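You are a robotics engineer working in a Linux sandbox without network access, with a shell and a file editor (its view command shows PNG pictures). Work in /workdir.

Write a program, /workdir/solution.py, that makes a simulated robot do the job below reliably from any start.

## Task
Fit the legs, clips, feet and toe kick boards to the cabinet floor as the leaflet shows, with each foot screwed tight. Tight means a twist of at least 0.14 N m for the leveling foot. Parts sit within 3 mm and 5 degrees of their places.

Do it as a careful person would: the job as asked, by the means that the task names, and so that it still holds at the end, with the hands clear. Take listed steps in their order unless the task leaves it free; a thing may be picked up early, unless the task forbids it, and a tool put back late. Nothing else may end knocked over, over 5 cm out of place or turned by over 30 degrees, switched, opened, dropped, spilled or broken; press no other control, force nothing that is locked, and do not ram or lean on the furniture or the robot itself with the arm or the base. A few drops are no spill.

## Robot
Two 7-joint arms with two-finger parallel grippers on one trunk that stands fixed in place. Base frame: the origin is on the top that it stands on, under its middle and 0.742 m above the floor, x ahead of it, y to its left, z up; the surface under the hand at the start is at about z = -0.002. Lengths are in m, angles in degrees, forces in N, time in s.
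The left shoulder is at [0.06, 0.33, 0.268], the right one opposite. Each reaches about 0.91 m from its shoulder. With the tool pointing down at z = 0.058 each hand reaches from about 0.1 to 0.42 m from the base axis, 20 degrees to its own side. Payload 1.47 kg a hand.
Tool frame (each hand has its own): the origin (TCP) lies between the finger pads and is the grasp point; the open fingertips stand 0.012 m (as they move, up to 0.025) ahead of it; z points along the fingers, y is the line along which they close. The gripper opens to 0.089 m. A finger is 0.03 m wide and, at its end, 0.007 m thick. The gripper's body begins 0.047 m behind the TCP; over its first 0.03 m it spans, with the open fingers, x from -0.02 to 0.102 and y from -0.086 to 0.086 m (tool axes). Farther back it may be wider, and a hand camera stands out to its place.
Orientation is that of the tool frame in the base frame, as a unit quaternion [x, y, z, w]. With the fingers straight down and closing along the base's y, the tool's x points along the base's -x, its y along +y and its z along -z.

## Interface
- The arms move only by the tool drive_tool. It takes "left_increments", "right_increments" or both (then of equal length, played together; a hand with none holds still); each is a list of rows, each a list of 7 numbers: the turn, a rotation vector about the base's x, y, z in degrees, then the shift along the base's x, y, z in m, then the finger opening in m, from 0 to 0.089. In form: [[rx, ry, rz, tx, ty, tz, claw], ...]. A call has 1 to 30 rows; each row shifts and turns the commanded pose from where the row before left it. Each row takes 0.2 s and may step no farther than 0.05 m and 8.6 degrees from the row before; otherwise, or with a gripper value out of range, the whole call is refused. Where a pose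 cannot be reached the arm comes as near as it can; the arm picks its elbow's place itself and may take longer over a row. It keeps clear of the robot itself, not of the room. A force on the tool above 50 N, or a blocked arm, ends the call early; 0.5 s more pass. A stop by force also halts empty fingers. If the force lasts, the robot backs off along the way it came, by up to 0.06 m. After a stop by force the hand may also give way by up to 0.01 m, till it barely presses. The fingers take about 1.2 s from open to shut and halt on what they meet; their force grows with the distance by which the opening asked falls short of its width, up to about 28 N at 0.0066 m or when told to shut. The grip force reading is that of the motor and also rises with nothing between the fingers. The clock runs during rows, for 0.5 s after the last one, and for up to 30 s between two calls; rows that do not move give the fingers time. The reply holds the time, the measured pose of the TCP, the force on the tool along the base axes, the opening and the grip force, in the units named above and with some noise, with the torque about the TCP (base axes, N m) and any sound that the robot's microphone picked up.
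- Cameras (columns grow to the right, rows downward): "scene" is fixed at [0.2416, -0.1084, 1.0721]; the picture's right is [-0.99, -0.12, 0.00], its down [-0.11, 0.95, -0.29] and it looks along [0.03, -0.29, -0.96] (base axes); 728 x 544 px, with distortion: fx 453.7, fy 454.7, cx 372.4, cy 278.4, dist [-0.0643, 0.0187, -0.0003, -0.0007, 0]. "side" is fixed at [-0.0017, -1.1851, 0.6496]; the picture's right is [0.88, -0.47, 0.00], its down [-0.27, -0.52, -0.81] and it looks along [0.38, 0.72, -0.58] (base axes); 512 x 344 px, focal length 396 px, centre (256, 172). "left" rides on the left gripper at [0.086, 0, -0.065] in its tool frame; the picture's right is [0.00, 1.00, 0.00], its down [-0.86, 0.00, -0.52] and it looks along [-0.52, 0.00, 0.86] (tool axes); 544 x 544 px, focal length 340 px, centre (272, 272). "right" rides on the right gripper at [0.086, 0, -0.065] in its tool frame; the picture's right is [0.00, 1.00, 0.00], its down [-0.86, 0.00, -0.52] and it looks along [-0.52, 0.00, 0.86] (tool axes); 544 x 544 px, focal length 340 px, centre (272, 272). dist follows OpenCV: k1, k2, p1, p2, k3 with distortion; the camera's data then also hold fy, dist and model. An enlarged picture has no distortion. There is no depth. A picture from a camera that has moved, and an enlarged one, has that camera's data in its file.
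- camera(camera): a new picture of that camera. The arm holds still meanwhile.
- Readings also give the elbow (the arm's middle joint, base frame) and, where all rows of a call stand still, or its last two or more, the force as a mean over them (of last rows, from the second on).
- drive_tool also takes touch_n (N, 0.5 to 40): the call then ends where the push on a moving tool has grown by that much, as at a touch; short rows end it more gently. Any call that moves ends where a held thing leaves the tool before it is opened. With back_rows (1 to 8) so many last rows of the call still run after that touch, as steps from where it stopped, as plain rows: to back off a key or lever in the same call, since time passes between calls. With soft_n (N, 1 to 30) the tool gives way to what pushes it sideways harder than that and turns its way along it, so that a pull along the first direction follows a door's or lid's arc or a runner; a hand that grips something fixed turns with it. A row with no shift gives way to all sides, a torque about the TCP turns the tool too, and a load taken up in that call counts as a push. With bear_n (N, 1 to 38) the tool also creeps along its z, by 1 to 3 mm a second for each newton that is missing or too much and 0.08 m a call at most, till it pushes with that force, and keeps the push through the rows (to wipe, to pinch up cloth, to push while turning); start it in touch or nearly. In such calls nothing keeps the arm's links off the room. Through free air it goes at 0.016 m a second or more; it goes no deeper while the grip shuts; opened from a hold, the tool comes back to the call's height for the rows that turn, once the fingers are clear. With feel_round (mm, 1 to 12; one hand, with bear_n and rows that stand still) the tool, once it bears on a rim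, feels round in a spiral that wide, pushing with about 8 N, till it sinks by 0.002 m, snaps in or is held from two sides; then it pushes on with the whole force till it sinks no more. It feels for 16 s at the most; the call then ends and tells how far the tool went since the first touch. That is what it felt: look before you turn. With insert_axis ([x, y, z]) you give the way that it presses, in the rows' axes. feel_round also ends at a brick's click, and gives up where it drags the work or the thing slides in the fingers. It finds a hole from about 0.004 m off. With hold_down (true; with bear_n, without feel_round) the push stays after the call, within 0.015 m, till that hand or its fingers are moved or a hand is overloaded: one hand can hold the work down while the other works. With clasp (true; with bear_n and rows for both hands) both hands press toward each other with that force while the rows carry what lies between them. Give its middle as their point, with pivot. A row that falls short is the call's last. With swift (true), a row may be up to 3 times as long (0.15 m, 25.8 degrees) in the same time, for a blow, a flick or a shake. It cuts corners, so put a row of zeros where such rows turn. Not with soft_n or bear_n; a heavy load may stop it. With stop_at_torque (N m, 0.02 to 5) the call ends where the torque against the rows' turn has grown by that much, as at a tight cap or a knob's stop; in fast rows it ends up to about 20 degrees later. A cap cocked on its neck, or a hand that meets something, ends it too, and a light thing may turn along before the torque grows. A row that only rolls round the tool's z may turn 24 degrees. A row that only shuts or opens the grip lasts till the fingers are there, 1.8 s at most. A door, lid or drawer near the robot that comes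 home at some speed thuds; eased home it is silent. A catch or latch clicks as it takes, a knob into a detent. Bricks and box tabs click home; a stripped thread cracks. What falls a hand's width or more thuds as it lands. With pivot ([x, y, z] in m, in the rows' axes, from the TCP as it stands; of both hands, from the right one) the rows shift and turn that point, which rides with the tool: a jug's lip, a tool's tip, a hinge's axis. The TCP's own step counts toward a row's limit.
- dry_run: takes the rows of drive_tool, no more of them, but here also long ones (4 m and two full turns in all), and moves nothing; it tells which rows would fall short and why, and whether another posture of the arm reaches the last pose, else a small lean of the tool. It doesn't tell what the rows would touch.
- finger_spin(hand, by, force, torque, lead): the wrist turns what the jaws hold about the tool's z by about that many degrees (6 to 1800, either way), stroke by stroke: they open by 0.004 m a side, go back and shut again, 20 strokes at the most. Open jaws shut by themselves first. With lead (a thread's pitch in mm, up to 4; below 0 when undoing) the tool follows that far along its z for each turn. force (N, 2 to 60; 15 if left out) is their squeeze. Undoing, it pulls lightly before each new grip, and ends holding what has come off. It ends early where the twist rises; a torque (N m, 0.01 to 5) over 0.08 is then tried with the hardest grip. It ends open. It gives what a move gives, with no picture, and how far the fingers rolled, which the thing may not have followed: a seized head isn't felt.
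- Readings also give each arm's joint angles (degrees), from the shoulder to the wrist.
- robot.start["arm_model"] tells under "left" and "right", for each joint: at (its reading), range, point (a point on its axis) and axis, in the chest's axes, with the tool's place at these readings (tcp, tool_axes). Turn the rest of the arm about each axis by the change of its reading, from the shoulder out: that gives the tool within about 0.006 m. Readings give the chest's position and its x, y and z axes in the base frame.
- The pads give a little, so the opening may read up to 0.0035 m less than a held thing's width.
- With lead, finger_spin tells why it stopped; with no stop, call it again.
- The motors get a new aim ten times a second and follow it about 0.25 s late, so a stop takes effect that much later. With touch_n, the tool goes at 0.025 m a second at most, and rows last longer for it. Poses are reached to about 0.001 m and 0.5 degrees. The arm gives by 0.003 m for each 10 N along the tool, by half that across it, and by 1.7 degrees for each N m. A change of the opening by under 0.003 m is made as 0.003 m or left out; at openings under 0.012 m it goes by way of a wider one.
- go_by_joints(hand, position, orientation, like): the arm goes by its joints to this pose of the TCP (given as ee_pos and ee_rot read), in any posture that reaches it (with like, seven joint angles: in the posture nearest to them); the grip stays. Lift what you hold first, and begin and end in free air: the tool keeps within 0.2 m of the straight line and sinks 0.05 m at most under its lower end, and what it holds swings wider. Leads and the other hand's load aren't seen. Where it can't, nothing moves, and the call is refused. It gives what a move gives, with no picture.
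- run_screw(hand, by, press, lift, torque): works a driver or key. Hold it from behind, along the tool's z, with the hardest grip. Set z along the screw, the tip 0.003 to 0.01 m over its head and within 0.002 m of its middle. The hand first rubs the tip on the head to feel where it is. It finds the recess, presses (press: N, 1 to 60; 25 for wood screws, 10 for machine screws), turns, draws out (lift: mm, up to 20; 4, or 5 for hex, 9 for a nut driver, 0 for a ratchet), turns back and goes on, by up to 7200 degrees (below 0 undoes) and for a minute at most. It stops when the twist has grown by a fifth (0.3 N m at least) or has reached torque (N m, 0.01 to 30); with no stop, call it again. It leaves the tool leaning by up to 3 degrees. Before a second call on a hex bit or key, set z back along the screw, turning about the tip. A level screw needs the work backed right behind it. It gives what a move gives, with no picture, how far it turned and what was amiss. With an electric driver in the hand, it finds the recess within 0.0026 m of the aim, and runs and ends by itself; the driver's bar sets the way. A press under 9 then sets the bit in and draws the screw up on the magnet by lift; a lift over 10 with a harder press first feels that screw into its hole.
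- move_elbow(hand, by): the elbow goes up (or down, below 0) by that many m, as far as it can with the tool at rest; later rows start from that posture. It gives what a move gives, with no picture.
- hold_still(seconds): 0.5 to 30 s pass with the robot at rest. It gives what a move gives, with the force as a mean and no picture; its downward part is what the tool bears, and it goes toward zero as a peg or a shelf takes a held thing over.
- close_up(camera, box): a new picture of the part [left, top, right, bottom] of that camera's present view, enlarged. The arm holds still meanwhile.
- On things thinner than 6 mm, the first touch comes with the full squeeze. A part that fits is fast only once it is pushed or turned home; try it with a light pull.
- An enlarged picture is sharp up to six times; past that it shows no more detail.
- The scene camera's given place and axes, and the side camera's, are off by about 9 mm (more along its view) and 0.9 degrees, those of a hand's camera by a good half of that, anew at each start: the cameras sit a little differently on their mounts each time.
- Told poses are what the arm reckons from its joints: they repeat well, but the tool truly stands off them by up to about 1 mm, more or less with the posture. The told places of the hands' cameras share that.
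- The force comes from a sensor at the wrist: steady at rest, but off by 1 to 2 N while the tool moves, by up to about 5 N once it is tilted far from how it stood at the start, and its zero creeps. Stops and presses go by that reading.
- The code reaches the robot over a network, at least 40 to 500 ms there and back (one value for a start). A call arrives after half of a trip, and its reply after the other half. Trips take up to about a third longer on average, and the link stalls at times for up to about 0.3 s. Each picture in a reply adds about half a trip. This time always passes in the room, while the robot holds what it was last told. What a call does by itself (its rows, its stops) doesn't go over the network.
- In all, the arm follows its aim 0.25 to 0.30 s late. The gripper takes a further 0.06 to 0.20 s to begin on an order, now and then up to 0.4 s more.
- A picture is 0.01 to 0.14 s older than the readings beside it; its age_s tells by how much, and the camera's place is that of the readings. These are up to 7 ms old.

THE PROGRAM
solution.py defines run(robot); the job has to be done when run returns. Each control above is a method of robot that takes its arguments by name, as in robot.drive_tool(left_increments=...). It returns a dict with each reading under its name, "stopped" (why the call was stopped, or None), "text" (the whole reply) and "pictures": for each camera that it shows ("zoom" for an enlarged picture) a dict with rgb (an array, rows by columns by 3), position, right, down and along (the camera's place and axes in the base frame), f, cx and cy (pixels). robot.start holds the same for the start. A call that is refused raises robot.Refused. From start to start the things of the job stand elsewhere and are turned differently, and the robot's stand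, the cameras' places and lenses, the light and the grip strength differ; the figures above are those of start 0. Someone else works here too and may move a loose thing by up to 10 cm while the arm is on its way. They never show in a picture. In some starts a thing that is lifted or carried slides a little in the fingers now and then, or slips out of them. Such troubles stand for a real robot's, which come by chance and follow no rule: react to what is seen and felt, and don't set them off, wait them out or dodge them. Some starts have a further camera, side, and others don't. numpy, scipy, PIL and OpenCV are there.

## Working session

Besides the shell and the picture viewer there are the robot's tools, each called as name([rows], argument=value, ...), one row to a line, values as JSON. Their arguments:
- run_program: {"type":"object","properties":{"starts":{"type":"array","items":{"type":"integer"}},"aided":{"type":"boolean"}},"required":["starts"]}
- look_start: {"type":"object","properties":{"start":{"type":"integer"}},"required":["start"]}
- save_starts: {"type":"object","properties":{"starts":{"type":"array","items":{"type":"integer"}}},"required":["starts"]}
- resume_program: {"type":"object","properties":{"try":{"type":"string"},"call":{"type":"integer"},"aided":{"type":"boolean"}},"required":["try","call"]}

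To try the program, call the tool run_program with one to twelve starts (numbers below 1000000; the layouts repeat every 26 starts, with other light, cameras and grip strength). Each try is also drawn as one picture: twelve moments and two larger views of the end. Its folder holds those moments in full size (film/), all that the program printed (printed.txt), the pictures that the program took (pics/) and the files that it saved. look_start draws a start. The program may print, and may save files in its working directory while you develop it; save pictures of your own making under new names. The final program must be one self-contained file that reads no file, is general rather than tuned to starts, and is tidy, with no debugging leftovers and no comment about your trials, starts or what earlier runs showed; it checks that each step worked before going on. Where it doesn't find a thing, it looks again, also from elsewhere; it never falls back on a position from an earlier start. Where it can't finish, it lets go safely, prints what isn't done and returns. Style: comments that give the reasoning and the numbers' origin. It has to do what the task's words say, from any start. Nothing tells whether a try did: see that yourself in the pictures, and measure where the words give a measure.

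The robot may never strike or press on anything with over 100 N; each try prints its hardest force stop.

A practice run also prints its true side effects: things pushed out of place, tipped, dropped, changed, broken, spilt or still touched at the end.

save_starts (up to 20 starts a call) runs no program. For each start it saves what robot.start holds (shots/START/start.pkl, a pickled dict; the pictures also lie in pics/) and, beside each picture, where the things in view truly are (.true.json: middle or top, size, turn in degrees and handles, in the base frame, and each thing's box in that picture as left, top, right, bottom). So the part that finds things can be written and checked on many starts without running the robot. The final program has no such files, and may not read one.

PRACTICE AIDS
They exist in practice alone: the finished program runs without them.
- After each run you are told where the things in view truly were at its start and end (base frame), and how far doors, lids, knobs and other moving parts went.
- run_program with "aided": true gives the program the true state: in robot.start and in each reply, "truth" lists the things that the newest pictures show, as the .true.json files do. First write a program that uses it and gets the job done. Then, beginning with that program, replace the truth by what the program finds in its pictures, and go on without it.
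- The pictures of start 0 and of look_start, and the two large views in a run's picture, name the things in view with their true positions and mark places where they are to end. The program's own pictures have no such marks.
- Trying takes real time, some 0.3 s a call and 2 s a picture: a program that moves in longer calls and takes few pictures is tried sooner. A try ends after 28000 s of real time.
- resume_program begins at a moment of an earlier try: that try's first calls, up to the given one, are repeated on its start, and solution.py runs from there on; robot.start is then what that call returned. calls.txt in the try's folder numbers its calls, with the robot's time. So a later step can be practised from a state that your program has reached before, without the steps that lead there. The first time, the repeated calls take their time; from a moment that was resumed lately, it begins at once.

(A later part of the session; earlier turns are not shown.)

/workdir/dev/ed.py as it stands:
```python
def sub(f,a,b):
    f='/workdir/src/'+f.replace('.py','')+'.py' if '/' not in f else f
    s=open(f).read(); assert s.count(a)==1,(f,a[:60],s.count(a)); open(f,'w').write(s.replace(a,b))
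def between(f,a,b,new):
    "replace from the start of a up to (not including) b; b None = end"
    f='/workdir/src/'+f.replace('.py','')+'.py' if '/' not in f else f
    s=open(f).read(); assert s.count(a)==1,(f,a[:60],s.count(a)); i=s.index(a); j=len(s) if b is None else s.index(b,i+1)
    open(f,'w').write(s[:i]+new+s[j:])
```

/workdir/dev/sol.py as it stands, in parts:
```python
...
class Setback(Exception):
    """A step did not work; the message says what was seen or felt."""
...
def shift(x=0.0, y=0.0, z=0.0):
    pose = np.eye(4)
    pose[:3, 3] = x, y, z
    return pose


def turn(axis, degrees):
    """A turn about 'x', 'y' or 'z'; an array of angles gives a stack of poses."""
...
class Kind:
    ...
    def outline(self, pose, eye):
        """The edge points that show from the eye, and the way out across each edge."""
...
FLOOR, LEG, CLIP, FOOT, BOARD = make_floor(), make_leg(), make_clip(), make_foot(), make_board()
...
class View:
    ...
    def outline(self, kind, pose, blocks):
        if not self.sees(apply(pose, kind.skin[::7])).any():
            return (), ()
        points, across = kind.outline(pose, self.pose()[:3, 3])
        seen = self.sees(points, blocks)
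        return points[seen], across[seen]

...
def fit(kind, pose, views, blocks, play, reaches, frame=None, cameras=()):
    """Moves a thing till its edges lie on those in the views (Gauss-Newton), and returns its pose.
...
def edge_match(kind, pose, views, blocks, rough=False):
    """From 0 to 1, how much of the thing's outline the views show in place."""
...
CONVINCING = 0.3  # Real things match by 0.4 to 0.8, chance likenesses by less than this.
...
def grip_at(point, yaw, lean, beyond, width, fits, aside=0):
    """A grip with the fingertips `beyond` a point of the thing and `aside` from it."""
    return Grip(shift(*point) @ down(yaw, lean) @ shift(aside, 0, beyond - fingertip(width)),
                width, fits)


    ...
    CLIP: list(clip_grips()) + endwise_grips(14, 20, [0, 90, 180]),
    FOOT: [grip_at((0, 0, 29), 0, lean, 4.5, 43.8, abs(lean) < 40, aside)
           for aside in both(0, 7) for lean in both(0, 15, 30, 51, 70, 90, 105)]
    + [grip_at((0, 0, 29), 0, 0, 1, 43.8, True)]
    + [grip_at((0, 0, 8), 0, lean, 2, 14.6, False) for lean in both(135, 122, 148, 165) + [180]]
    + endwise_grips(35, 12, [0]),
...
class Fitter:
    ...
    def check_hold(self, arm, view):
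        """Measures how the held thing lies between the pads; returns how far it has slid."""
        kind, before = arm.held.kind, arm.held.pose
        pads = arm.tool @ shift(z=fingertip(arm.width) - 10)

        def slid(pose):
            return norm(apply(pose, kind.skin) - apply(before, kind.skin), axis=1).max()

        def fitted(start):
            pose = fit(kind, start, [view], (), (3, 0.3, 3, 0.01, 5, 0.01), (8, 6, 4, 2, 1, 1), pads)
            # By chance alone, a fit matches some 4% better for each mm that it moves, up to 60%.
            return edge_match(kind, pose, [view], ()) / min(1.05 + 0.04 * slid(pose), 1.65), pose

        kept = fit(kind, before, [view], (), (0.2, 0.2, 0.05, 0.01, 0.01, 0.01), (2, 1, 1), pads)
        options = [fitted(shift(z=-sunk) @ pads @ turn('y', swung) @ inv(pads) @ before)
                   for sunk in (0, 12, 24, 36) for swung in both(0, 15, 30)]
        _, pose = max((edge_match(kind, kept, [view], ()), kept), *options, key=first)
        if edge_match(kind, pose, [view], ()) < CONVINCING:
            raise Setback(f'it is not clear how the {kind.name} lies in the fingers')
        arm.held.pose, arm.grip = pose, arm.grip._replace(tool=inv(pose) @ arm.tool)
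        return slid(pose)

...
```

```bash
cd /workdir && cat src/40_vision.py; cat /tmp/t.py; cat dev/t_hold2.py
```

```text
# ---------------------------------------------------------------- seeing

# Colours as ranges of log(red / green), log(blue / green) and log(green), less the green mat's:
# that takes out the light and the camera's cast. Read from pictures of each material.
COLOURS = {'mat': ((-0.10, -0.05, -1.0), (0.05, 0.03, 0.4)),
           'wood': ((0.18, -0.45, -0.8), (0.50, -0.07, 0.8)),
           'gold': ((0.20, -1.20, -0.8), (0.60, -0.45, 1.5)),
           'black': ((0.13, 0.03, -3.0), (0.25, 0.14, 0.15)),
           'grey': ((0.11, 0.06, -0.1), (0.22, 0.14, 0.5)),
           'white': ((0.12, -0.02, 0.35), (0.25, 0.17, 1.2))}
COLOUR_FADE = np.float32([0.06, 0.05, 0.3])  # Beyond its range a colour fades out over this.
ABOVE = np.array([0, 0, 3000.0])
CORNERS = np.array(list(itertools.product((-1, 1), repeat=3)))


def tones(rgb):
    red, green, blue = cv2.split(np.log(cv2.GaussianBlur(np.float32(rgb), (0, 0), 0.9) + 4))
    # Near the top of the scale (log 259 = 5.55) things are brighter than they read.
    return np.dstack([red - green, blue - green, green + 2 * np.maximum(green - 5.4, 0)])


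def faint(brightness):
    """The step in grey levels that counts as half an edge; the grain makes a third of it."""
    return 3 + 0.065 * brightness


def sample(image, pixels):
    """The image at these sub-pixel places (a 2D array of them)."""
    return cv2.remap(image, np.float32(pixels), None, cv2.INTER_LINEAR,
                     borderMode=cv2.BORDER_REPLICATE)


def told_pose(picture):
    pose = shift(*1000 * np.array(picture['position']))
    axes = np.array([picture['right'], picture['down'], picture['along']]).T
    pose[:3, :3] = Rotation.from_matrix(axes).as_matrix()
    return pose


class Camera:
    """A hand's camera: where it is said to sit, how far it is off that, and how it shows the mat."""

    def __init__(self, picture, tool):
        self.mount = inv(tool) @ told_pose(picture)
        self.error = np.eye(4)
        self.mats = []

    def mat_tone(self, tone):
        """The cast stays the same, but the exposure changes from picture to picture."""
        tone = tone[::4, ::4]
        green = (tone[..., 0] + tone[..., 1] < -0.18) & (tone[..., 0] < -0.06)
        if green.mean() > 0.15 or not self.mats:
            self.mats.append(np.median(tone[green], 0))
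        return np.float32([*np.median(self.mats, 0)[:2], self.mats[-1][2]])


class View:
    """A picture, with the robot's own parts (balls) marked in it."""

    def __init__(self, picture, camera, balls):
        self.camera, self.told = camera, told_pose(picture)
        # The told centre counts from the picture's corner, OpenCV from its first pixel's middle.
        self.f, self.centre = picture['f'], np.array([picture['cx'], picture['cy']]) - 0.5
        self.shape = picture['rgb'].shape[1::-1]
        tone = tones(picture['rgb'])
        self.tone = tone - camera.mat_tone(tone)
        # Grey parts can be just as bright as the mat, so hue gets more weight than brightness.
        mix = np.float32([[0.33, 0.33, 0.33], [1.5, -1.5, 0], [0, -0.8, 0.8]])
        self.image = cv2.GaussianBlur(np.float32(picture['rgb']), (0, 0), 0.7) @ mix.T
        self.balls = balls
        self.mark_robot()

    def mark_robot(self):
        self.robot_depth = np.full(self.tone.shape[:2], 1e4, np.float32)
        pixels, depths = self.project(self.balls[:, :3])
        for i in np.argsort(-depths):
            radius = 1.15 * self.balls[i, 3]
            if depths[i] > 2 * radius and np.abs(pixels[i]).max() < 5000:
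                cv2.circle(self.robot_depth, tuple(map(int, pixels[i])),
                           int(radius * self.f / depths[i]), float(depths[i]), -1)

    def pose(self):
        return self.told @ self.camera.error

    def project(self, points):
        pose = self.pose()
        local = (points - pose[:3, 3]) @ pose[:3, :3]
        return local[..., :2] / np.maximum(local[..., 2:], 1) * self.f + self.centre, local[..., 2]

    def sees(self, points, blocks=()):
        """Which points are in the picture and hidden neither by the robot nor by these blocks."""
        pixels, depths = self.project(points)
        seen = ((pixels > 4) & (pixels < np.subtract(self.shape, 5))).all(1) & (depths > 20)
        if seen.any():
            seen &= depths < sample(self.robot_depth, pixels[None].round())[0]
            eye, middle = self.pose()[:3, 3], points.mean(0)
            line, spread = unit(middle - eye), norm(points - middle, axis=1).max()
            for block in blocks:
                off = block.pose[:3, 3] - eye
                if norm(off - off @ line * line) < spread + norm(block.half):
                    seen &= ~block.hides(points, eye, -0.5)
        return seen

    def brightness(self, points):
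        return sample(self.tone, self.project(points)[0])[..., 2]

    def likeness(self, colour, pixels=None):
        """From 0 to 1, how well the picture has this colour: all over, or at these places."""
        tone = self.tone if pixels is None else sample(self.tone, pixels)
        low, high = np.float32(COLOURS[colour])
        beyond = np.maximum(low - tone, tone - high) / COLOUR_FADE
        return np.clip(1 - np.maximum(np.maximum(beyond[..., 0], beyond[..., 1]), beyond[..., 2]),
                       0, 1)

    def outline(self, kind, pose, blocks):
        if not self.sees(apply(pose, kind.skin[::7])).any():
            return (), ()
        points, across = kind.outline(pose, self.pose()[:3, 3])
        seen = self.sees(points, blocks)
        return points[seen], across[seen]

    def marks(self, kind, colour, pose, blocks):
        """How well each of a thing's marks of one colour has it, of those that show."""
        points = kind.tops(colour, pose, self.pose()[:3, 3])
        points = points[self.sees(points, blocks)]
        return self.likeness(colour, self.project(points[None])[0])[0] if len(points) else ()

    def evidence(self, kind, known, table):
        """For the coarse search, a small picture and the matrix that projects into it. It holds
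        the kind's colour, the heading of level edges (as cosine and sine of twice the angle) and
        a weight, which is 0 on the robot and on what the known things account for."""
        weight = self.robot_depth > 5000
        for thing in known:
            covered = np.zeros(weight.shape, np.uint8)
            for block in thing.blocks():
                pixels, depths = self.project(apply(block.pose, block.half * CORNERS))
                if depths.min() > 10 and block.pose[2, 3] > table:
                    cv2.fillConvexPoly(covered, cv2.convexHull(np.int32(pixels)), 1)
            if kind.colour not in thing.kind.marks and thing.kind is not LEAFLET:
                covered[cv2.dilate(self.likeness(kind.colour), np.ones((7, 7))) > 0.5] = 0
            weight &= cv2.dilate(covered, np.ones((3, 3))) == 0
        pose = self.pose()
        size = min(int(self.shape[0] * (pose[2, 3] - table) / self.f * 2 / kind.grain), 544)
        scale = size / self.shape[0]
        image, like, weight = (cv2.resize(np.float32(each), None, fx=scale, fy=scale,
                                          interpolation=cv2.INTER_AREA)
                               for each in (self.image, self.likeness(kind.colour), weight))
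        f, (cx, cy) = self.f * scale, (self.centre + 0.5) * scale - 0.5
        v, u = np.indices(like.shape, np.float32)[..., None]
        du, dv = cv2.Sobel(image, -1, 1, 0) / 4, cv2.Sobel(image, -1, 0, 1) / 4
        right, down, along = np.complex64(pose[0, :3] + 1j * pose[1, :3])
        edge = ((du * right + dv * down - (du * (u - cx) + dv * (v - cy)) / f * along) ** 2).sum(2)
        edge /= np.abs(edge) + faint(image[..., 0]) ** 2
        return (np.float32(np.dstack([like, edge.real, edge.imag, weight > 0]) * weight[..., None]),
                np.array([[f, 0, cx], [0, f, cy], [0, 0, 1]]) @ inv(pose)[:3])

    def find_edges(self, points, across, colour, reach):
        """For each point: how far across (mm) the picture's edge is, how clear it is (0 to 1)
        and how large a pixel is there. Near edges with the thing's colour inside are preferred."""
        pixel = self.project(points)[1] / self.f
        reach = np.maximum(reach, 2.5 * pixel)
        count = int(np.clip(np.median(reach / pixel), 5, 30))
        steps = np.arange(-count - 1, count + 2) / count
        offsets = steps * reach[:, None]
        pixels = self.project(points[:, None] + offsets[..., None] * across[:, None])[0]
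        # The contrast over two pixels, averaged along the edge to quieten the grain.
        way = unit(pixels[:, -1:] - pixels[:, :1])
        side = 2 * way[..., ::-1] * [1, -1]
        span = way * np.maximum(reach / count / pixel, 1)[:, None, None]
        contrast = norm(sum(sample(self.image, pixels + k * side + span)
                            - sample(self.image, pixels + k * side - span)
                            for k in (-1, 0, 1)), axis=2) / 3
        before, here, after = contrast[:, :-2], contrast[:, 1:-1], contrast[:, 2:]
        weak = faint(sample(self.image, pixels[:, 1:-1])[..., 0])
        clear = (here >= before) * (here > after) * here ** 2 / (here ** 2 + weak ** 2)
        inside = self.likeness(colour, pixels[:, 1:-1] - 1.5 * span)
        pick = (clear * (0.5 + inside) * np.exp(-1.5 * steps[1:-1] ** 2)).argmax(1)
        pick = np.arange(len(points)), pick
        peak = (before - after)[pick] / (2 * (before + after - 2 * here)[pick] - 1e-6)
        return offsets[:, 1:-1][pick] + np.clip(peak, -1, 1) * reach / count, clear[pick], pixel


def bare(points, views):
    """At which of these points two or more views show the mat."""
    return sum(view.likeness('mat', view.project(points[None])[0])[0] * view.sees(points)
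               for view in views) > 1.5


def levers(frame, points, across):
    """How far each point goes across its edge for a unit step in each of a frame's six ways."""
    points, across = (points - frame[:3, 3]) @ frame[:3, :3], across @ frame[:3, :3]
    return np.c_[across, np.radians(np.cross(points, across))]


def fit(kind, pose, views, blocks, play, reaches, frame=None, cameras=()):
    """Moves a thing till its edges lie on those in the views (Gauss-Newton), and returns its pose.

    play: how far off it may be in the six ways of `frame` (by default level, at its middle).
    reaches: how far to look for edges in each round.  cameras: their errors are fitted too.
    """
    frame = shift(*Thing(kind, pose).middle()) if frame is None else frame
    # The task gives a hand camera's error as about 5 mm and 0.5 degrees.
    firmness = np.concatenate([play, *[(4, 4, 4, 0.5, 0.5, 0.5)] * len(cameras)]) ** -2.0
    state = np.concatenate([np.zeros(6), *[step_to(np.eye(4), each.error) for each in cameras]])
    in_frame = inv(frame) @ pose
    for reach in reaches:
        rows, misses, weights, scales = [], [], [], []
        for view in views:
            points, across = view.outline(kind, pose, blocks)
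            if len(points) < 8:
                continue
            miss, clear, pixel = view.find_edges(points, across, kind.colour, reach)
            rows.append(np.hstack([levers(frame, points, across),
                                   *[-levers(view.pose(), points, across) * (each is view.camera)
                                     for each in cameras]]))
            misses.append(miss)
            # An edge is found to about a pixel, and the shapes are right to about 0.3 mm.
            weights.append(clear / (pixel ** 2 + 0.3 ** 2))
            scales.append(np.maximum(reach / 3, 0.7 * pixel))
        if not rows:
            break
        rows = np.vstack(rows)
        misses, weights, scales = map(np.concatenate, (misses, weights, scales))
        step = np.zeros(len(state))
        for width in (3, 1.5, 1, 1):  # Edges that disagree with the rest count less and less.
            weighted = rows.T * weights / (1 + ((misses - rows @ step) / scales / width) ** 2) ** 2
            step = np.linalg.solve(weighted @ rows + np.diag(firmness),
                                   weighted @ misses - firmness * state)
        state += step
        pose = frame @ moved(np.eye(4), state[:6]) @ in_frame
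        for camera, error in zip(cameras, state[6:].reshape(-1, 6)):
            camera.error = moved(np.eye(4), error)
    return pose


def edge_match(kind, pose, views, blocks, rough=False):
    """From 0 to 1, how much of the thing's outline the views show in place."""
    slack = kind.grain * (0.75 if rough else 0.25)
    # Edges are summed by their heading (on the table, or in the one picture), so that one long line
    # doesn't pass for a whole outline. A few points prove nothing either, so ten misses are added.
    axes = (views[0].pose() if len(views) == 1 else np.eye(3))[:3, :2]
    found, wanted = np.zeros((2, 2)), 5 * np.eye(2)
    for view in views:
        points, across = view.outline(kind, pose, blocks)
        if len(points) >= 8:
            miss, clear, pixel = view.find_edges(points, across, kind.colour, 2 * slack)
            hits = clear * np.exp(-0.5 * (miss / np.maximum(pixel, slack)) ** 2)
            across = across @ axes
            found += across.T * hits @ across
            wanted += across.T @ across
    return np.sqrt(abs(det(found)) / det(wanted))


def match(kind, pose, views, blocks, rough=False):
    """From 0 to 1, how well the views show the thing there: edges in place, and colour right."""
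    views = [view for view in views if view.sees(apply(pose, kind.skin[::7])).any()]
    marks = [each for view in views for each in view.marks(kind, kind.colour, pose, blocks)]
    return edge_match(kind, pose, views, blocks, rough) * np.mean(marks or [0])


def guesses(kind, views, known, table, area, rests):
    """For each of these ways for a thing to lie, its likeliest poses in an area (two corners).

    The views are laid over each other on level planes. On the plane through a real edge or top
    face they agree, and there the thing's outline is tried at each place and heading.
    """
    grain = kind.grain
    rim = int(kind.size * 0.75 / grain) + 2
    low = np.array(area[0]) - rim * grain
    nx, ny = (np.subtract(area[1], area[0]) / grain).astype(int) + 1
    evidence = [view.evidence(kind, known, table) for view in views if rests]

    @functools.cache
    def plane(level):
        grid = np.array([[grain, 0, low[0]], [0, grain, low[1]],
                         [0, 0, table + level * grain], [0, 0, 1]])
        *sums, weight = cv2.split(sum(
            cv2.warpPerspective(image, lens @ grid, (nx + 2 * rim, ny + 2 * rim),
                                flags=cv2.INTER_LINEAR | cv2.WARP_INVERSE_MAP)
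            for image, lens in evidence))
        return np.array(sums) / (weight + 0.5)

    def at(points):
        for i, j, level in np.round(points / grain).astype(int) + [rim, rim, 0]:
            yield plane(level)[:, j:j + ny, i:i + nx]

    for rest in rests:
        points, across = kind.outline(rest, ABOVE)
        tops = kind.tops(kind.colour, rest, ABOVE)[:24]
        some = np.random.default_rng(0).permutation(len(points))[:70]
        period = 360 / kind.spins if abs(rest[2, 2]) > 0.99 else 360
        best, best_yaw = np.zeros((2, ny, nx), np.float32)
        for yaw in np.arange(0, period, np.degrees(3 * grain / kind.size)):
            spin = turn('z', yaw)
            angles = np.float32(2 * (np.arctan2(across[some, 1], across[some, 0]) + np.radians(yaw)))
            edges = sum(cell[1] * np.cos(angle) + cell[2] * np.sin(angle)
                        for cell, angle in zip(at(apply(spin, points[some])), angles)) / len(some)
            score = edges * sum(cell[0] for cell in at(apply(spin, tops))) / len(tops)
            best_yaw[score > best] = yaw
            best = np.maximum(best, score)
        peaks = np.argwhere((best == cv2.dilate(best, np.ones((7, 7)))) & (best > 0.04))
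        yield [shift(area[0][0] + i * grain, area[0][1] + j * grain, table)
               @ turn('z', float(best_yaw[j, i])) @ rest
               for j, i in peaks[np.argsort(-best[tuple(peaks.T)])[:80]]]
import sys; sys.path.insert(0,'/workdir/dev')
from vt import *
import collections
R=[r for f in sorted(glob.glob('/tmp/hold_0*.pkl')) for r in pickle.load(open(f,'rb')) if isinstance(r,dict)]
def M(r,d): return np.sqrt(abs(det(r['F'][:,0]))/det(r['F'][:,1]+d*np.eye(2)))
def old(r):
    m=M(r,5); s=m/np.minimum(1.05+.04*r['slid'],1.65); s[0]=m[0]; i=s.argmax(); return i if m[i]>.3 else -1
def mk(d2,cap=1.65,slope=.04,col=0):
  def new(r):
    m=M(r,5); disc=np.minimum(1.05+slope*r['slid'],cap); disc[0]=1
    if col: disc=disc/(1-col+col*np.nan_to_num(r['col'],nan=.5))
    i=(m/disc)[1:].argmax()+1
    m0=M(r,d2); i=i if m0[i]/disc[i]>m0[0]/disc[0] else 0; return i if m0[i]>.3 else -1
  return new
for name,f in [('old',old),('d0',mk(0)),('d.1',mk(.1)),('d0 cap1.4',mk(0,1.4)),('d0 col',mk(0,col=.5))]:
    print(name); C=collections.defaultdict(lambda:[0,0,0,0]); odd=[]
    for r in R:
        i=f(r); key=r['kind'],0 if not r['up'] else 4 if r['up']==4 else 18
        if r['logged']>3.5:
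            if name!='old' and i!=old(r): odd.append('%s:%d %s was %.0f now %.0f'%(r['run'][:3]+r['run'][9:],r['n'],r['kind'],r['logged'],r['slid'][i] if i>=0 else -1))
            continue
        C[key][3 if i<0 else 0 if r['err'][i]<3.5 else 1 if r['err'][i]<8 else 2]+=1
    print('  ',*[f'{k[0]}{k[1]}:{v}' for k,v in sorted(C.items())]); print('  ',odd)
print('----')
for cap in 1.5,1.4,1.3:
  f=mk(.01,cap); print(cap,sum(r['err'][f(r)]<3.5 for r in R if r['kind']=='leg' and r['up']>5))
  for r in R:
    i=f(r)
    if not r['up'] and r['slid'][i]>7: m=M(r,.01); print('  ',r['run'],r['n'],r['kind'],r['logged'],r['step'][i][[0,2,4]].round(),m[[0,i]])
f=mk(.01,1.4)
for lo,hi in (3,5),(5,30):
  B=[r for r in R if r['kind']=='board' and lo<r['up']<hi]
  print(len(B),'kept',sum(f(r)==0 for r in B),'x err',np.percentile([abs(r['step'][f(r)][0]) for r in B if f(r)>0],[25,50,75,90]),'best option err',np.percentile([r['err'].min() for r in B],[50,90]),'m kept',np.median([M(r,.01)[0] for r in B]),'m true',np.median([M(r,.01)[r['err'].argmin()] for r in B]),'m chosen',np.median([M(r,.01)[f(r)] for r in B]))
import sys; sys.path.insert(0,'/workdir/dev')
from t_hole import *
def em(kind,pose,view):
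    slack=kind.grain*.25; p,a=view.outline(kind,pose,())
    if len(p)<8: return np.zeros((2,2)),np.eye(2)
    miss,clear,pixel=view.find_edges(p,a,kind.colour,2*slack); hits=clear*np.exp(-.5*(miss/np.maximum(pixel,slack))**2); a=a@view.pose()[:3,:2]
    return a.T*hits@a,a.T@a
if __name__=='__main__':
  run=sys.argv[1]; L={int(l.split()[0]):(float(l.split('slid')[1].split()[0]) if 'hold m' in l else 0) for l in open(f'/workdir/runs/{run}/log.txt') if 'hold m' in l or 'not clear how' in l}
  R=[]; rng=np.random.default_rng(1)
  for v in iv(run,lambda r:r['n'] in L and r['held'] is not None):
    t=v.S.things[v.rec['held']]; T=v.rec['tool']@v.rec['hold']; k=t.kind; pads=v.rec['tool']@shift(z=fingertip(v.rec['grip'][1])-10)
    cases=[(0,0)]
    if L[v.rec['n']]<.5 and (k is BOARD or rng.random()<.3): cases+=[(4,rng.normal(0,1 if k is BOARD else 4))]+[(rng.uniform(10,26),rng.normal(0,1 if k is BOARD else 5))]*(k in(LEG,BOARD))
    for up,sw in cases:
        before=shift(z=up)@pads@turn('y',sw)@inv(pads)@T
        d=lambda a,b:norm(apply(a,k.skin)-apply(b,k.skin),axis=1).max()
        poses=[fit(k,before,[v],(),(.2,.2,.05,.01,.01,.01),(2,1,1),pads)]+[fit(k,shift(z=-s)@pads@turn('y',w)@inv(pads)@before,[v],(),(3,.3,3,.01,5,.01),(8,6,4,2,1,1),pads) for s in(0,12,24,36) for w in both(0,15,30)]
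        R.append(dict(run=run,n=v.rec['n'],kind=k.name,up=up,logged=L[v.rec['n']],F=np.array([em(k,p,v) for p in poses]),slid=np.array([d(p,before) for p in poses]),err=np.array([d(p,T) for p in poses]),col=np.array([np.mean(list(v.marks(k,k.colour,p,())) or [np.nan]) for p in poses]),step=np.array([step_to(inv(pads)@before@inv(before)@pads,inv(pads)@p@inv(before)@pads) for p in poses])))
  pickle.dump(R,open(f'/tmp/hold_{run}.pkl','wb'))
```

```bash
cd /workdir && cat src/60_looking.py src/90_job.py; cat dev/ed.py
```

```text
# ---------------------------------------------------------------- looking

# Places for the hand cameras (x, y, z) with the tool's yaw and lean. Between them they show all
# that the arms can reach from at least three sides, also behind boards and beside the arms' feet.
STATIONS = {
    'right': [(110, -660, 430, -90, 20), (330, -770, 450, -130, 20), (320, -610, 420, 170, 20),
              (540, -640, 520, -100, 20), (520, -380, 520, -20, 20), (320, -460, 420, 0, 15),
              (320, -290, 420, 70, 20), (320, -120, 420, 150, 20), (170, -90, 430, 90, 15)],
    'left': [(300, 450, 450, 20, 20), (500, 270, 520, 90, 20), (330, 200, 420, 0, 15),
             (170, 90, 430, -90, 15), (320, 40, 420, -170, 20), (480, -40, 520, -90, 20),
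             (290, -200, 430, -10, 20)]}
# Further ones for work that lies far out to a side, given for the left.
OUTPOSTS = [(330, 900, 430, 30, 20), (190, 1030, 420, 90, 15), (60, 900, 420, 160, 20)]


class Watcher:
    """Keeps the scene up to date. Only the hand cameras are used: they show finer detail than the
    fixed ones, and their errors can be measured by turning them."""

    def __init__(self, scene, mover):
        self.mover, self.scene = mover, scene
        self.cameras = {arm: Camera(mover.robot.start['pictures'][arm.name], arm.tool)
                        for arm in mover.arms}

    def picture(self, arm):
        picture = self.mover.call('camera', camera=arm.name)['pictures'][arm.name]
        return View(picture, self.cameras[arm],
                    np.vstack([each.balls() for each in self.mover.arms]))

    def visit(self, arm, tools):
        """The views with the tool at those of these poses that it can get to."""
        views = []
        for tool in tools:
            found = self.mover.reach(arm, [tool], arm.load(), self.scene.skyline(arm.held))
            if found:
                with contextlib.suppress(Refusal):
                    self.mover.travel(arm, found[0][0])
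                    views.append(self.picture(arm))
        return views

    def call_at(self, arm, stations):
        back = shift(*-self.cameras[arm].mount[:3, 3])
        return self.visit(arm, [shift(x, y, z) @ down(yaw, lean) @ back
                                for x, y, z, yaw, lean in stations])

    def sweep(self):
        """Views of the table in front of the robot."""
        return [view for arm in self.mover.arms[::-1]
                for view in self.call_at(arm, STATIONS[arm.name])]

    def outskirts(self):
        """Views of the work mat's end, if it lies beyond what a sweep shows well."""
        y = self.scene.floor.pose[1, 3]
        arm = self.mover.arms[int(y > 0)]
        return self.call_at(arm, [np.multiply(outpost, [1, arm.side, 1, arm.side, 1])
                                  for outpost in OUTPOSTS if outpost[1] < abs(y) + SPREAD - 100])

    def map_mat(self, views):
        """Points on the table, each with how far the work mat reaches all round it. What shows in
        another colour, and isn't a part, may be tape or someone else's."""
        (_, right), (far, left) = self.scene.area()
        grid = np.dstack(np.mgrid[40:far:10, right:left:10, 0:1]) + [0, 0, self.scene.table]
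        points = grid.reshape(-1, 3)
        parts = [block for kind in SEATS for part in self.scene.all(kind) for block in part.blocks()]
        mat = bare(points, views) | (clearance(points[:, None], np.zeros(1), parts) < 20)
        depth = distance_transform_edt(np.pad(mat.reshape(grid.shape[:2]), 1), 10)[1:-1, 1:-1]
        return np.c_[points, depth.ravel()]

    def gaps_in_row(self, views):
        """Leaflets are propped up in a row behind the work, from the table's right end on. Wherever
        in that row neither a leaflet nor the bare mat was seen, there may be one more."""
        row = sorted(leaflet.pose[1::-1, 3].tolist() for leaflet in self.scene.all(LEAFLET))
        right = self.scene.mat[self.scene.mat[:, 3] > 10, 1].min()
        for y in np.arange(right + 120, IN_REACH[1][1], 60):
            x = np.interp(y, *np.transpose(row)) if row else IN_REACH[1][0]
            strip = np.linspace((x - 80, y, 0), (x + 80, y, 0), 9)
            if all(abs(y - at) > 250 for at, _ in row) and bare(strip, views).mean() < 0.3:
                yield box(240, 90, 0, 275, x, y)

    def facing(self, arm, point, distance, yaw, lean):
        """The tool's pose that brings a point above the picture's middle, clear of the fingers."""
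        ahead = apply(self.cameras[arm].mount, distance * np.array([0, -0.25, 1]))[0]
        return shift(*point) @ down(yaw, lean) @ shift(*-ahead)

    def around(self, arm, point, distance, count):
        """Views of a point from up to `count` sides that differ as much as they can."""
        options = []
        for lean, yaw in itertools.product((0, -20), range(0, 360, 30)):
            tool = self.facing(arm, point, distance, yaw, lean)
            found = self.mover.reach(arm, [tool], arm.load(), self.scene.skyline(arm.held))
            if found and found[1] > TRAVEL_ROOM / 2:
                options.append((found[0][0, 6], tool))
        chosen = options[:1]
        while len(chosen) < min(count, len(options)):
            chosen.append(max(options, key=lambda option: min(
                norm(step_to(option[1], tool)[3:]) for _, tool in chosen)))
        chosen.sort(key=first, reverse=bool(arm.joints[6] > 0))
        return self.visit(arm, [tool for _, tool in chosen])

    def look_round(self, point):
        """Brings the scene up to date near a point. Returns the views."""
        views = []
        for arm in sorted(self.mover.arms, key=lambda arm: norm(arm.tool[:3, 3] - point)):
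            if len(views) < 3:
                views += self.around(arm, point, 400, 4)
        if views:
            self.scene.refresh(views, square(point, 260))
        return views

    def follow_hints(self):
        """Has a closer look at what may be a missing part."""
        for kind, hints in list(self.scene.hints.items()):
            for hint in hints[:2]:
                if kind in SEATS and self.scene.lacks(kind):
                    self.look_round(hint)

    def look_again(self, point):
        """Looks round a point and then, if a part is still missing, at the whole table."""
        views = self.look_round(point)
        if any(map(self.scene.lacks, SEATS)):
            self.scene.refresh(views + self.outskirts() + self.sweep(), self.scene.area())
            self.follow_hints()
        for leg in self.scene.loose(LEG):
            # The hole of a leg that has fallen shows only from beyond its end.
            yaw = np.degrees(np.arctan2(leg.pose[1, 2], leg.pose[0, 2]))
            for side, arm in itertools.product((0, 180, 40, 140, 220, 320), self.mover.arms):
                if leg.sure < 1 and leg.pose[2, 2] < 0.9:
                    tool = self.facing(arm, leg.middle(), 280, yaw + side, -22)
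                    self.scene.tell_way_round(leg, self.visit(arm, [tool]))

    def feel_table(self):
        """The table's height, from a touch on a bare place of the 18 mm cabinet floor."""
        places = (0, 0), (0, 80), (0, -80), (100, 0), (-100, 0)
        for place, arm, yaw in itertools.product(places, self.mover.arms, range(0, 360, 30)):
            tool = self.scene.floor.pose @ shift(*place, 18 + fingertip(0)) @ down(yaw)
            found = self.mover.reach(arm, [shift(z=140) @ tool, shift(z=18) @ tool], hand_balls(0),
                                     self.scene.obstacles())
            if found and found[1] > TRAVEL_ROOM / 2:
                self.mover.travel(arm, found[0][0])
                arm.opening = 0
                self.mover.drive(arm, shift(z=18) @ tool, pace=15)
                if not self.mover.rise(arm, -36, pace=2, touch_n=3):
                    raise Setback('the cabinet floor was not felt where it was seen')
                height = arm.tool[2, 3] - fingertip(0) - 18
                self.mover.rise(arm, 140)
                self.mover.fingers(arm, WIDEST)
                return height
        raise Setback('the cabinet floor is out of reach')

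    def calibrate(self, views):
        """Fits the cabinet floor and both cameras' errors at once: no other errors make one pose
        agree with views from all sides."""
        floor = self.scene.floor
        floor.pose = fit(FLOOR, floor.pose, views, FIXTURES, (20, 20, 0.003, 0.003, 0.003, 5),
                         (16, 12, 8, 5, 3, 2, 1, 1), cameras=list(self.cameras.values()))
        self.scene.table = floor.pose[2, 3]

    def survey(self):
        """Finds the cabinet floor, the cameras' errors, the table's height and all the things."""
        scene = self.scene
        views = self.sweep()
        rough = next(guesses(FLOOR, views, [], scene.table, IN_REACH, FLOOR.rests))
        if not rough:
            raise Setback('the cabinet floor is not to be seen')
        scene.floor = Thing(FLOOR, rough[0])
        scene.things = [scene.floor]
        self.calibrate(views)
        views += self.outskirts()
        for arm in self.mover.arms[::-1]:
            views += self.around(arm, scene.floor.middle(), 290, 4)
        # A camera that sits higher on the hand looks just like a lower table; a touch tells which.
        scene.floor.pose[2, 3] = self.feel_table()
        self.calibrate(views)
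        if match(FLOOR, scene.floor.pose, views, FIXTURES) < CONVINCING:
            raise Setback('the views of the cabinet floor do not agree')
        for view in views:
            view.mark_robot()
        scene.unseen = []
        scene.search(LEAFLET, views, ((400, -1100), (800, 900)))
        for kind in BOARD, STAND, HOLDER, LEG, CLIP, FOOT:
            scene.search(kind, views, scene.area())
        scene.mat = self.map_mat(views)
        scene.unseen = list(self.gaps_in_row(views))
        self.follow_hints()
# ---------------------------------------------------------------- the job

PATIENCE = 7  # After so many setbacks with no further part fitted, the job is given up.


class Job:
    """The order of the work, and what to do when a step goes wrong."""

    def __init__(self, robot):
        self.scene = Scene()
        self.mover = Mover(robot, self.scene)
        self.watcher = Watcher(self.scene, self.mover)
        self.planner = Planner(self.scene, self.mover)
        self.fitter = Fitter(self.scene, self.mover, self.watcher, self.planner)
        self.surveyed = self.made_room = False

    def advance(self, kind):
        """Does the next step for one kind of part; False if none is left."""
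        scene, planner, fitter = self.scene, self.planner, self.fitter
        started = [thing for thing in scene.all(kind)
                   if thing.seat is not None and not thing.home and len(thing.tries) < 3]
        if not started and not scene.free_seats(kind):
            return False
        loose = [thing for thing in scene.loose(kind) if len(thing.tries) < 2 * PATIENCE]
        ways = ((planner.direct, fitter.fit_part), (planner.handing_over, fitter.hand_over),
                (planner.detour, fitter.move_aside), (planner.towing, fitter.slide),
                (planner.clearing, fitter.move_aside))
        # A part that has fallen onto the work comes first, as it may be in the others' way.
        for things, make_plan, carry_out in ((started, planner.regrip, fitter.finish),
                                             *[(filter(scene.on_work, loose), *way) for way in ways],
                                             *[(loose, *way) for way in ways]):
            for plan in filter(None, map(make_plan, things)):
                carry_out(plan)
                return True
        for thing in scene.loose(kind):  # They may not lie as thought, so they are sought afresh.
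            scene.forget(thing)
        raise Setback(f'no {kind.name} can be found and reached')

    def work(self):
        if not self.surveyed:
            self.watcher.survey()
            self.surveyed = True
        plan = None if self.made_room else self.planner.roomier_floor()
        if plan:
            self.fitter.slide(plan)
        self.made_room = True
        small = [thing for kind in (LEG, CLIP, FOOT) for thing in self.scene.loose(kind)]
        for plan in filter(None, map(self.planner.detour, filter(self.planner.hemmed_in, small))):
            self.fitter.move_aside(plan)
        while any(map(self.advance, SEATS)):
            pass
        self.watcher.look_again(self.scene.floor.middle())
        if any(map(self.advance, SEATS)):
            raise Setback('the last look showed that more was to be done')

    def free_hands(self):
        """Opens each hand or sets down what it carries, and lifts it clear of the work."""
        for arm in self.mover.arms:
            if not arm.held and not arm.opening:
                self.fitter.let_go(arm)
        for arm in self.mover.arms:
            self.mover.lift_clear(arm)
            if arm.held:
                self.fitter.set_down(arm, self.planner.resting_place(arm))

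    def missing(self):
        return {kind.name: kind.count - sum(thing.home for thing in self.scene.all(kind))
                for kind in SEATS}

    def persevere(self):
        """Works, and after each setback looks again where it came, till nothing more helps."""
        trouble, setbacks = None, []
        while len(setbacks) < 5 * PATIENCE and setbacks.count(self.missing()) < PATIENCE:
            try:
                self.free_hands()
                if self.surveyed:
                    self.watcher.look_again(trouble)
                self.work()
                return
            except Setback as setback:
                print(f'Setback: {setback}.')
                trouble = np.r_[self.mover.busy.tool[:2, 3], self.scene.table]
                setbacks.append(self.missing())

    def retire(self):
        """Leaves both hands empty and clear of the work, as far as each step allows."""
        with contextlib.suppress(Setback):
            self.free_hands()
        for arm in self.mover.arms:
            with contextlib.suppress(Setback):
                if arm.held:  # No way to a free place: it is lowered onto whatever is below.
                    self.mover.rise(arm, self.scene.table - arm.tool[2, 3], pace=3, touch_n=4)
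                    self.fitter.let_go(arm)
                    self.mover.lift_clear(arm)
                self.mover.park(arm)


def run(robot):
    job = Job(robot)
    job.persevere()
    job.retire()
    undone = [f'{name} ({count} of them)' for name, count in job.missing().items() if count]
    print(f'Not fitted: {", ".join(undone)}.' if undone else 'All parts are fitted.')
def sub(f,a,b):
    f='/workdir/src/'+f.replace('.py','')+'.py' if '/' not in f else f
    s=open(f).read(); assert s.count(a)==1,(f,a[:60],s.count(a)); open(f,'w').write(s.replace(a,b))
def between(f,a,b,new):
    "replace from the start of a up to (not including) b; b None = end"
    f='/workdir/src/'+f.replace('.py','')+'.py' if '/' not in f else f
    s=open(f).read(); assert s.count(a)==1,(f,a[:60],s.count(a)); i=s.index(a); j=len(s) if b is None else s.index(b,i+1)
    open(f,'w').write(s[:i]+new+s[j:])
```

```bash
cd /workdir && cp -r src bak/src_045 && cat > /tmp/e.py <<'EOF'
from ed import *
sub('40_vision','''def edge_match(kind, pose, views, blocks, rough=False):
    """From 0 to 1, how much of the thing's outline the views show in place."""
''','''def edge_match(kind, pose, views, blocks, rough=False, doubt=10.0):
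    """From 0 to 1, how much of the thing's outline the views show in place. A few points prove
    nothing, so `doubt` misses are added."""
''')
sub('40_vision','''    # doesn't pass for a whole outline. A few points prove nothing either, so ten misses are added.
''','''    # doesn't pass for a whole outline.
''')
sub('40_vision','np.zeros((2, 2)), 5 * np.eye(2)','np.zeros((2, 2)), doubt / 2 * np.eye(2)')
between('80_fitting','''        def fitted(start):''','''        arm.held.pose, arm.grip = pose''','''        def shown(pose, doubt=0.02):  # It is known to be there, even if the hand hides much of it.
            return edge_match(kind, pose, [view], (), doubt=doubt)

        def luck(pose):  # By chance alone a fit gains some 4% for each mm that it moves, up to 40%.
            return min(1.05 + 0.04 * slid(pose), 1.45)

        kept = fit(kind, before, [view], (), (0.2, 0.2, 0.05, 0.01, 0.01, 0.01), (2, 1, 1), pads)
        options = [fit(kind, shift(z=-sunk) @ pads @ turn('y', swung) @ inv(pads) @ before, [view],
                       (), (3, 0.3, 3, 0.01, 5, 0.01), (8, 6, 4, 2, 1, 1), pads)
                   for sunk in (0, 12, 24, 36) for swung in both(0, 15, 30)]
        best = max(options, key=lambda pose: shown(pose, doubt=10) / luck(pose))
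        pose = best if shown(best) / luck(best) > shown(kept) else kept
        if shown(pose) < CONVINCING:
            raise Setback(f'it is not clear how the {kind.name} lies in the fingers')
''')
sub('70_grips','''    FOOT: [grip_at((0, 0, 29), 0, lean, 4.5, 43.8, abs(lean) < 40, aside)
           for aside in both(0, 7) for lean in both(0, 15, 30, 51, 70, 90, 105)]
    + [grip_at((0, 0, 29), 0, 0, 1, 43.8, True)]
''','''    FOOT: [grip_at((0, 0, 29), 0, lean, 4.5, 43.8, True, aside)
           for aside in both(0, 7) for lean in both(0, 15, 30)]
    + [grip_at((0, 0, 29), 0, 0, 1, 43.8, True)]
    + [grip_at((0, 0, 29), 0, lean, beyond, 43.8, False, aside)  # Deep, so the rim can't roll out.
       for beyond in (12, 8, 4.5) for aside in both(0, 7) for lean in both(51, 70, 90, 105)]
''')
EOF
PYTHONPATH=dev python3 /tmp/e.py; grep -n "check_hold\|edge_match" dev/h_*.py; cat dev/t_stuck.py; cat dev/t_plan.py | head -50
```

```text
dev/h_log.py:44:    _log('  hold m%.2f slid %.1f'%(edge_match(arm.held.kind,T,[view],()),r[1]),'step',_f(step_to(inv(r[0])@m,inv(arm.grip.tool)@m)[[0,1,2,4]]),_true(Thing(arm.held.kind,T)))
dev/h_log.py:57:_wrap(Scene,'confirm',_confirm); _wrap(Fitter,'check_hold',_hold); _wrap(Watcher,'picture',_pic); _wrap(Watcher,'survey',_survey)
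import sys; sys.path.insert(0,'/workdir/dev')
from t_plan import *
def restore(run,n=None):
    S,M,P=setup(run); V=pickle.load(open(f'/workdir/runs/{run}/views.pkl','rb')); r=V[-1] if n is None else next(v for v in V if v['n']>=n)
    S.things=[Thing(KK[a],p) for a,p,s in r['things']]; S.floor=S.things[0]
    for t,(a,p,s),h in zip(S.things,r['things'],r['home']):
        t.home=h
        if s: t.seat=min(SEATS[t.kind],key=lambda q:norm((S.floor.pose@q)[:2,3]-p[:2,3]))
    return S,M,P
def why(S,M,P,t):
    k=t.kind; R=[]
    for i,g in enumerate(GRIPS[k]):
        for sp in np.arange(0,360,360/k.spins):
            T=t.pose@turn('z',sp)@g.tool; b=g.balls(); c=apply(T[None],b[:,:3])
            if abs(T[2,1])>.14 or T[2,2]>-.5: continue
            a1=clearance(c,b[:,3],COLUMNS)[0]-SELF_ROOM; a2=clearance(c,b[:,3],S.obstacles(t))[0]-HAND_ROOM
            o=min((o for o in S.things if o is not t),key=lambda o:clearance(c,b[:,3],o.blocks())[0])
            rr=[max(M.room(a,p,b,S.obstacles(t))) if len(p:=a.postures(T)) else -99 for a in M.arms] if min(a1,a2)>-15 else [-99,-99]
            R.append((max(rr),i,sp,a1,a2,rr,o.kind.name))
    for r in sorted(R,reverse=True)[:6]: g=GRIPS[k][r[1]]; print('g%d spin %d col %.1f blocks %.1f'%r[1:5],r[6],np.round(r[5],1),'fits',g.fits,'w',g.width,g.tool[:3,3],g.tool[:3,2])
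    print([(a.name,[i for i,q in enumerate(GRIPS[k]) if q is g]) for a,g in P.takes(t,t.pose,GRIPS[k])])
    for f in P.direct,P.detour,P.towing,P.clearing:
        t0=time.time(); p=f(t); print(f.__name__,'%.0fs'%(time.time()-t0),p and (p.thing.kind.name,p.arm.name,p.goal[:3,3],p.goal[2,:3]))
if __name__=='__main__':
    S,M,P=restore(sys.argv[1],int(sys.argv[4]) if len(sys.argv)>4 else None); x,y=map(int,sys.argv[2:4])
    why(S,M,P,min(S.things[1:],key=lambda t:norm(t.middle()[:2]-[x,y])))
import sys; sys.path.insert(0,'/workdir/dev')
from vt import *
import os
class Rb: start=pickle.load(open('/workdir/shots/0/start.pkl','rb'))
def setup(n):
    views,S=ldany(n); M=Mover(Rb,S); w=Watcher(S,M); S.mat=w.map_mat(views); P=Planner(S,M)
    for a in M.arms: a.joints=a.parked
    return S,M,P
def main(n):
    S,M,P=setup(n); t0=time.time(); L=['']; UP=[]
    def go(a,q):
        o=M.other(a)
        if q is not a.parked and o.joints is not o.parked: go(o,o.parked)
        for i in range(6):
            r=M.route(a,q,not i)
            if r: break
        if not r or i: print(a.joints.round(),q.round(),M.room(a,[a.joints,q],a.load(),S.blocks(a.held)),a.held)
        if r and a.held:
            Q=[a.joints]+r; W=a.frames(np.vstack([np.linspace(x,y,12) for x,y in zip(Q,Q[1:])]))[:,6,:3,3]; UP.append(int(W[:,2].max()-W[[0,-1],2].max()))
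        L[0]+='NOWAY' if not r else '~'*i+('+%d'%(len(r)-1) if len(r)>2 else ''); a.joints=q
    def do(p,goal):
        a=p.arm; a.width=p.grip.width+GAPE; go(a,P.approach(a,p.thing,p.thing.pose,p.grip).high)
        if goal is not None:
            a.held,a.grip,a.width=p.thing,p.grip,p.grip.width; go(a,P.approach(a,p.thing,goal,p.grip).high); a.held=None; a.width+=GAPE
    p=P.roomier_floor()
    if p: L[0]+=' slide%s'%step_to(S.floor.pose,p.goal)[:2].round(); S.move(S.floor,p.goal)
    for p in filter(None,map(P.detour,filter(P.hemmed_in,S.loose(LEG)+S.loose(CLIP)+S.loose(FOOT)))):
        L[0]+=' early %s %s%d(%d,%d)'%(p.thing.kind.name,p.arm.name[0],[i for i,g in enumerate(GRIPS[p.thing.kind]) if g is p.grip][0],*p.goal[:2,3]); do(p,p.goal); p.thing.pose=p.goal
    for kind in SEATS:
        L[0]+=' |'+kind.name
        for _ in range(10):
            if not S.free_seats(kind): break
            T=S.loose(kind); p=next(filter(None,map(P.direct,T)),None)
            gi=lambda p:[i for i,g in enumerate(GRIPS[kind]) if g is p.grip][0]
            if p:
                L[0]+=' %s%d'%(p.arm.name[0],gi(p)); do(p,P.over(p.goal)); t=p.thing
                t.seat=p.goal; t.pose=S.floor.pose@p.goal
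                if kind is FOOT:
                    t.pose=t.pose@shift(z=12); p=P.regrip(t)
                    L[0]+='(%s%d)'%(p.arm.name[0],P.stroke(p.arm,t,P.approach(p.arm,t,t.pose,p.grip).low)) if p else '(NOSCREW)'
                    if p: do(p,None)
                    t.pose=t.pose@shift(z=-12)
                continue
            p=next(filter(None,map(P.detour,T)),None)
            if not p: L[0]+=' STUCK%s'%[t.middle().round().tolist() for t in T]; break
            L[0]+=' via%s%d(%d,%d,%d)'%(p.arm.name[0],gi(p),*p.goal[:2,3],round(np.degrees(np.arccos(p.goal[2,2])))); do(p,p.goal); p.thing.pose=p.goal
    print(n,'%.0fs'%(time.time()-t0),L[0] if os.environ.get('V') or 'STUCK' in L[0] or 'NO' in L[0] else '','up',[u for u in UP if u>30],'of',len(UP),flush=True)
if __name__=='__main__':
    for n in sys.argv[1:]: main(n)
```

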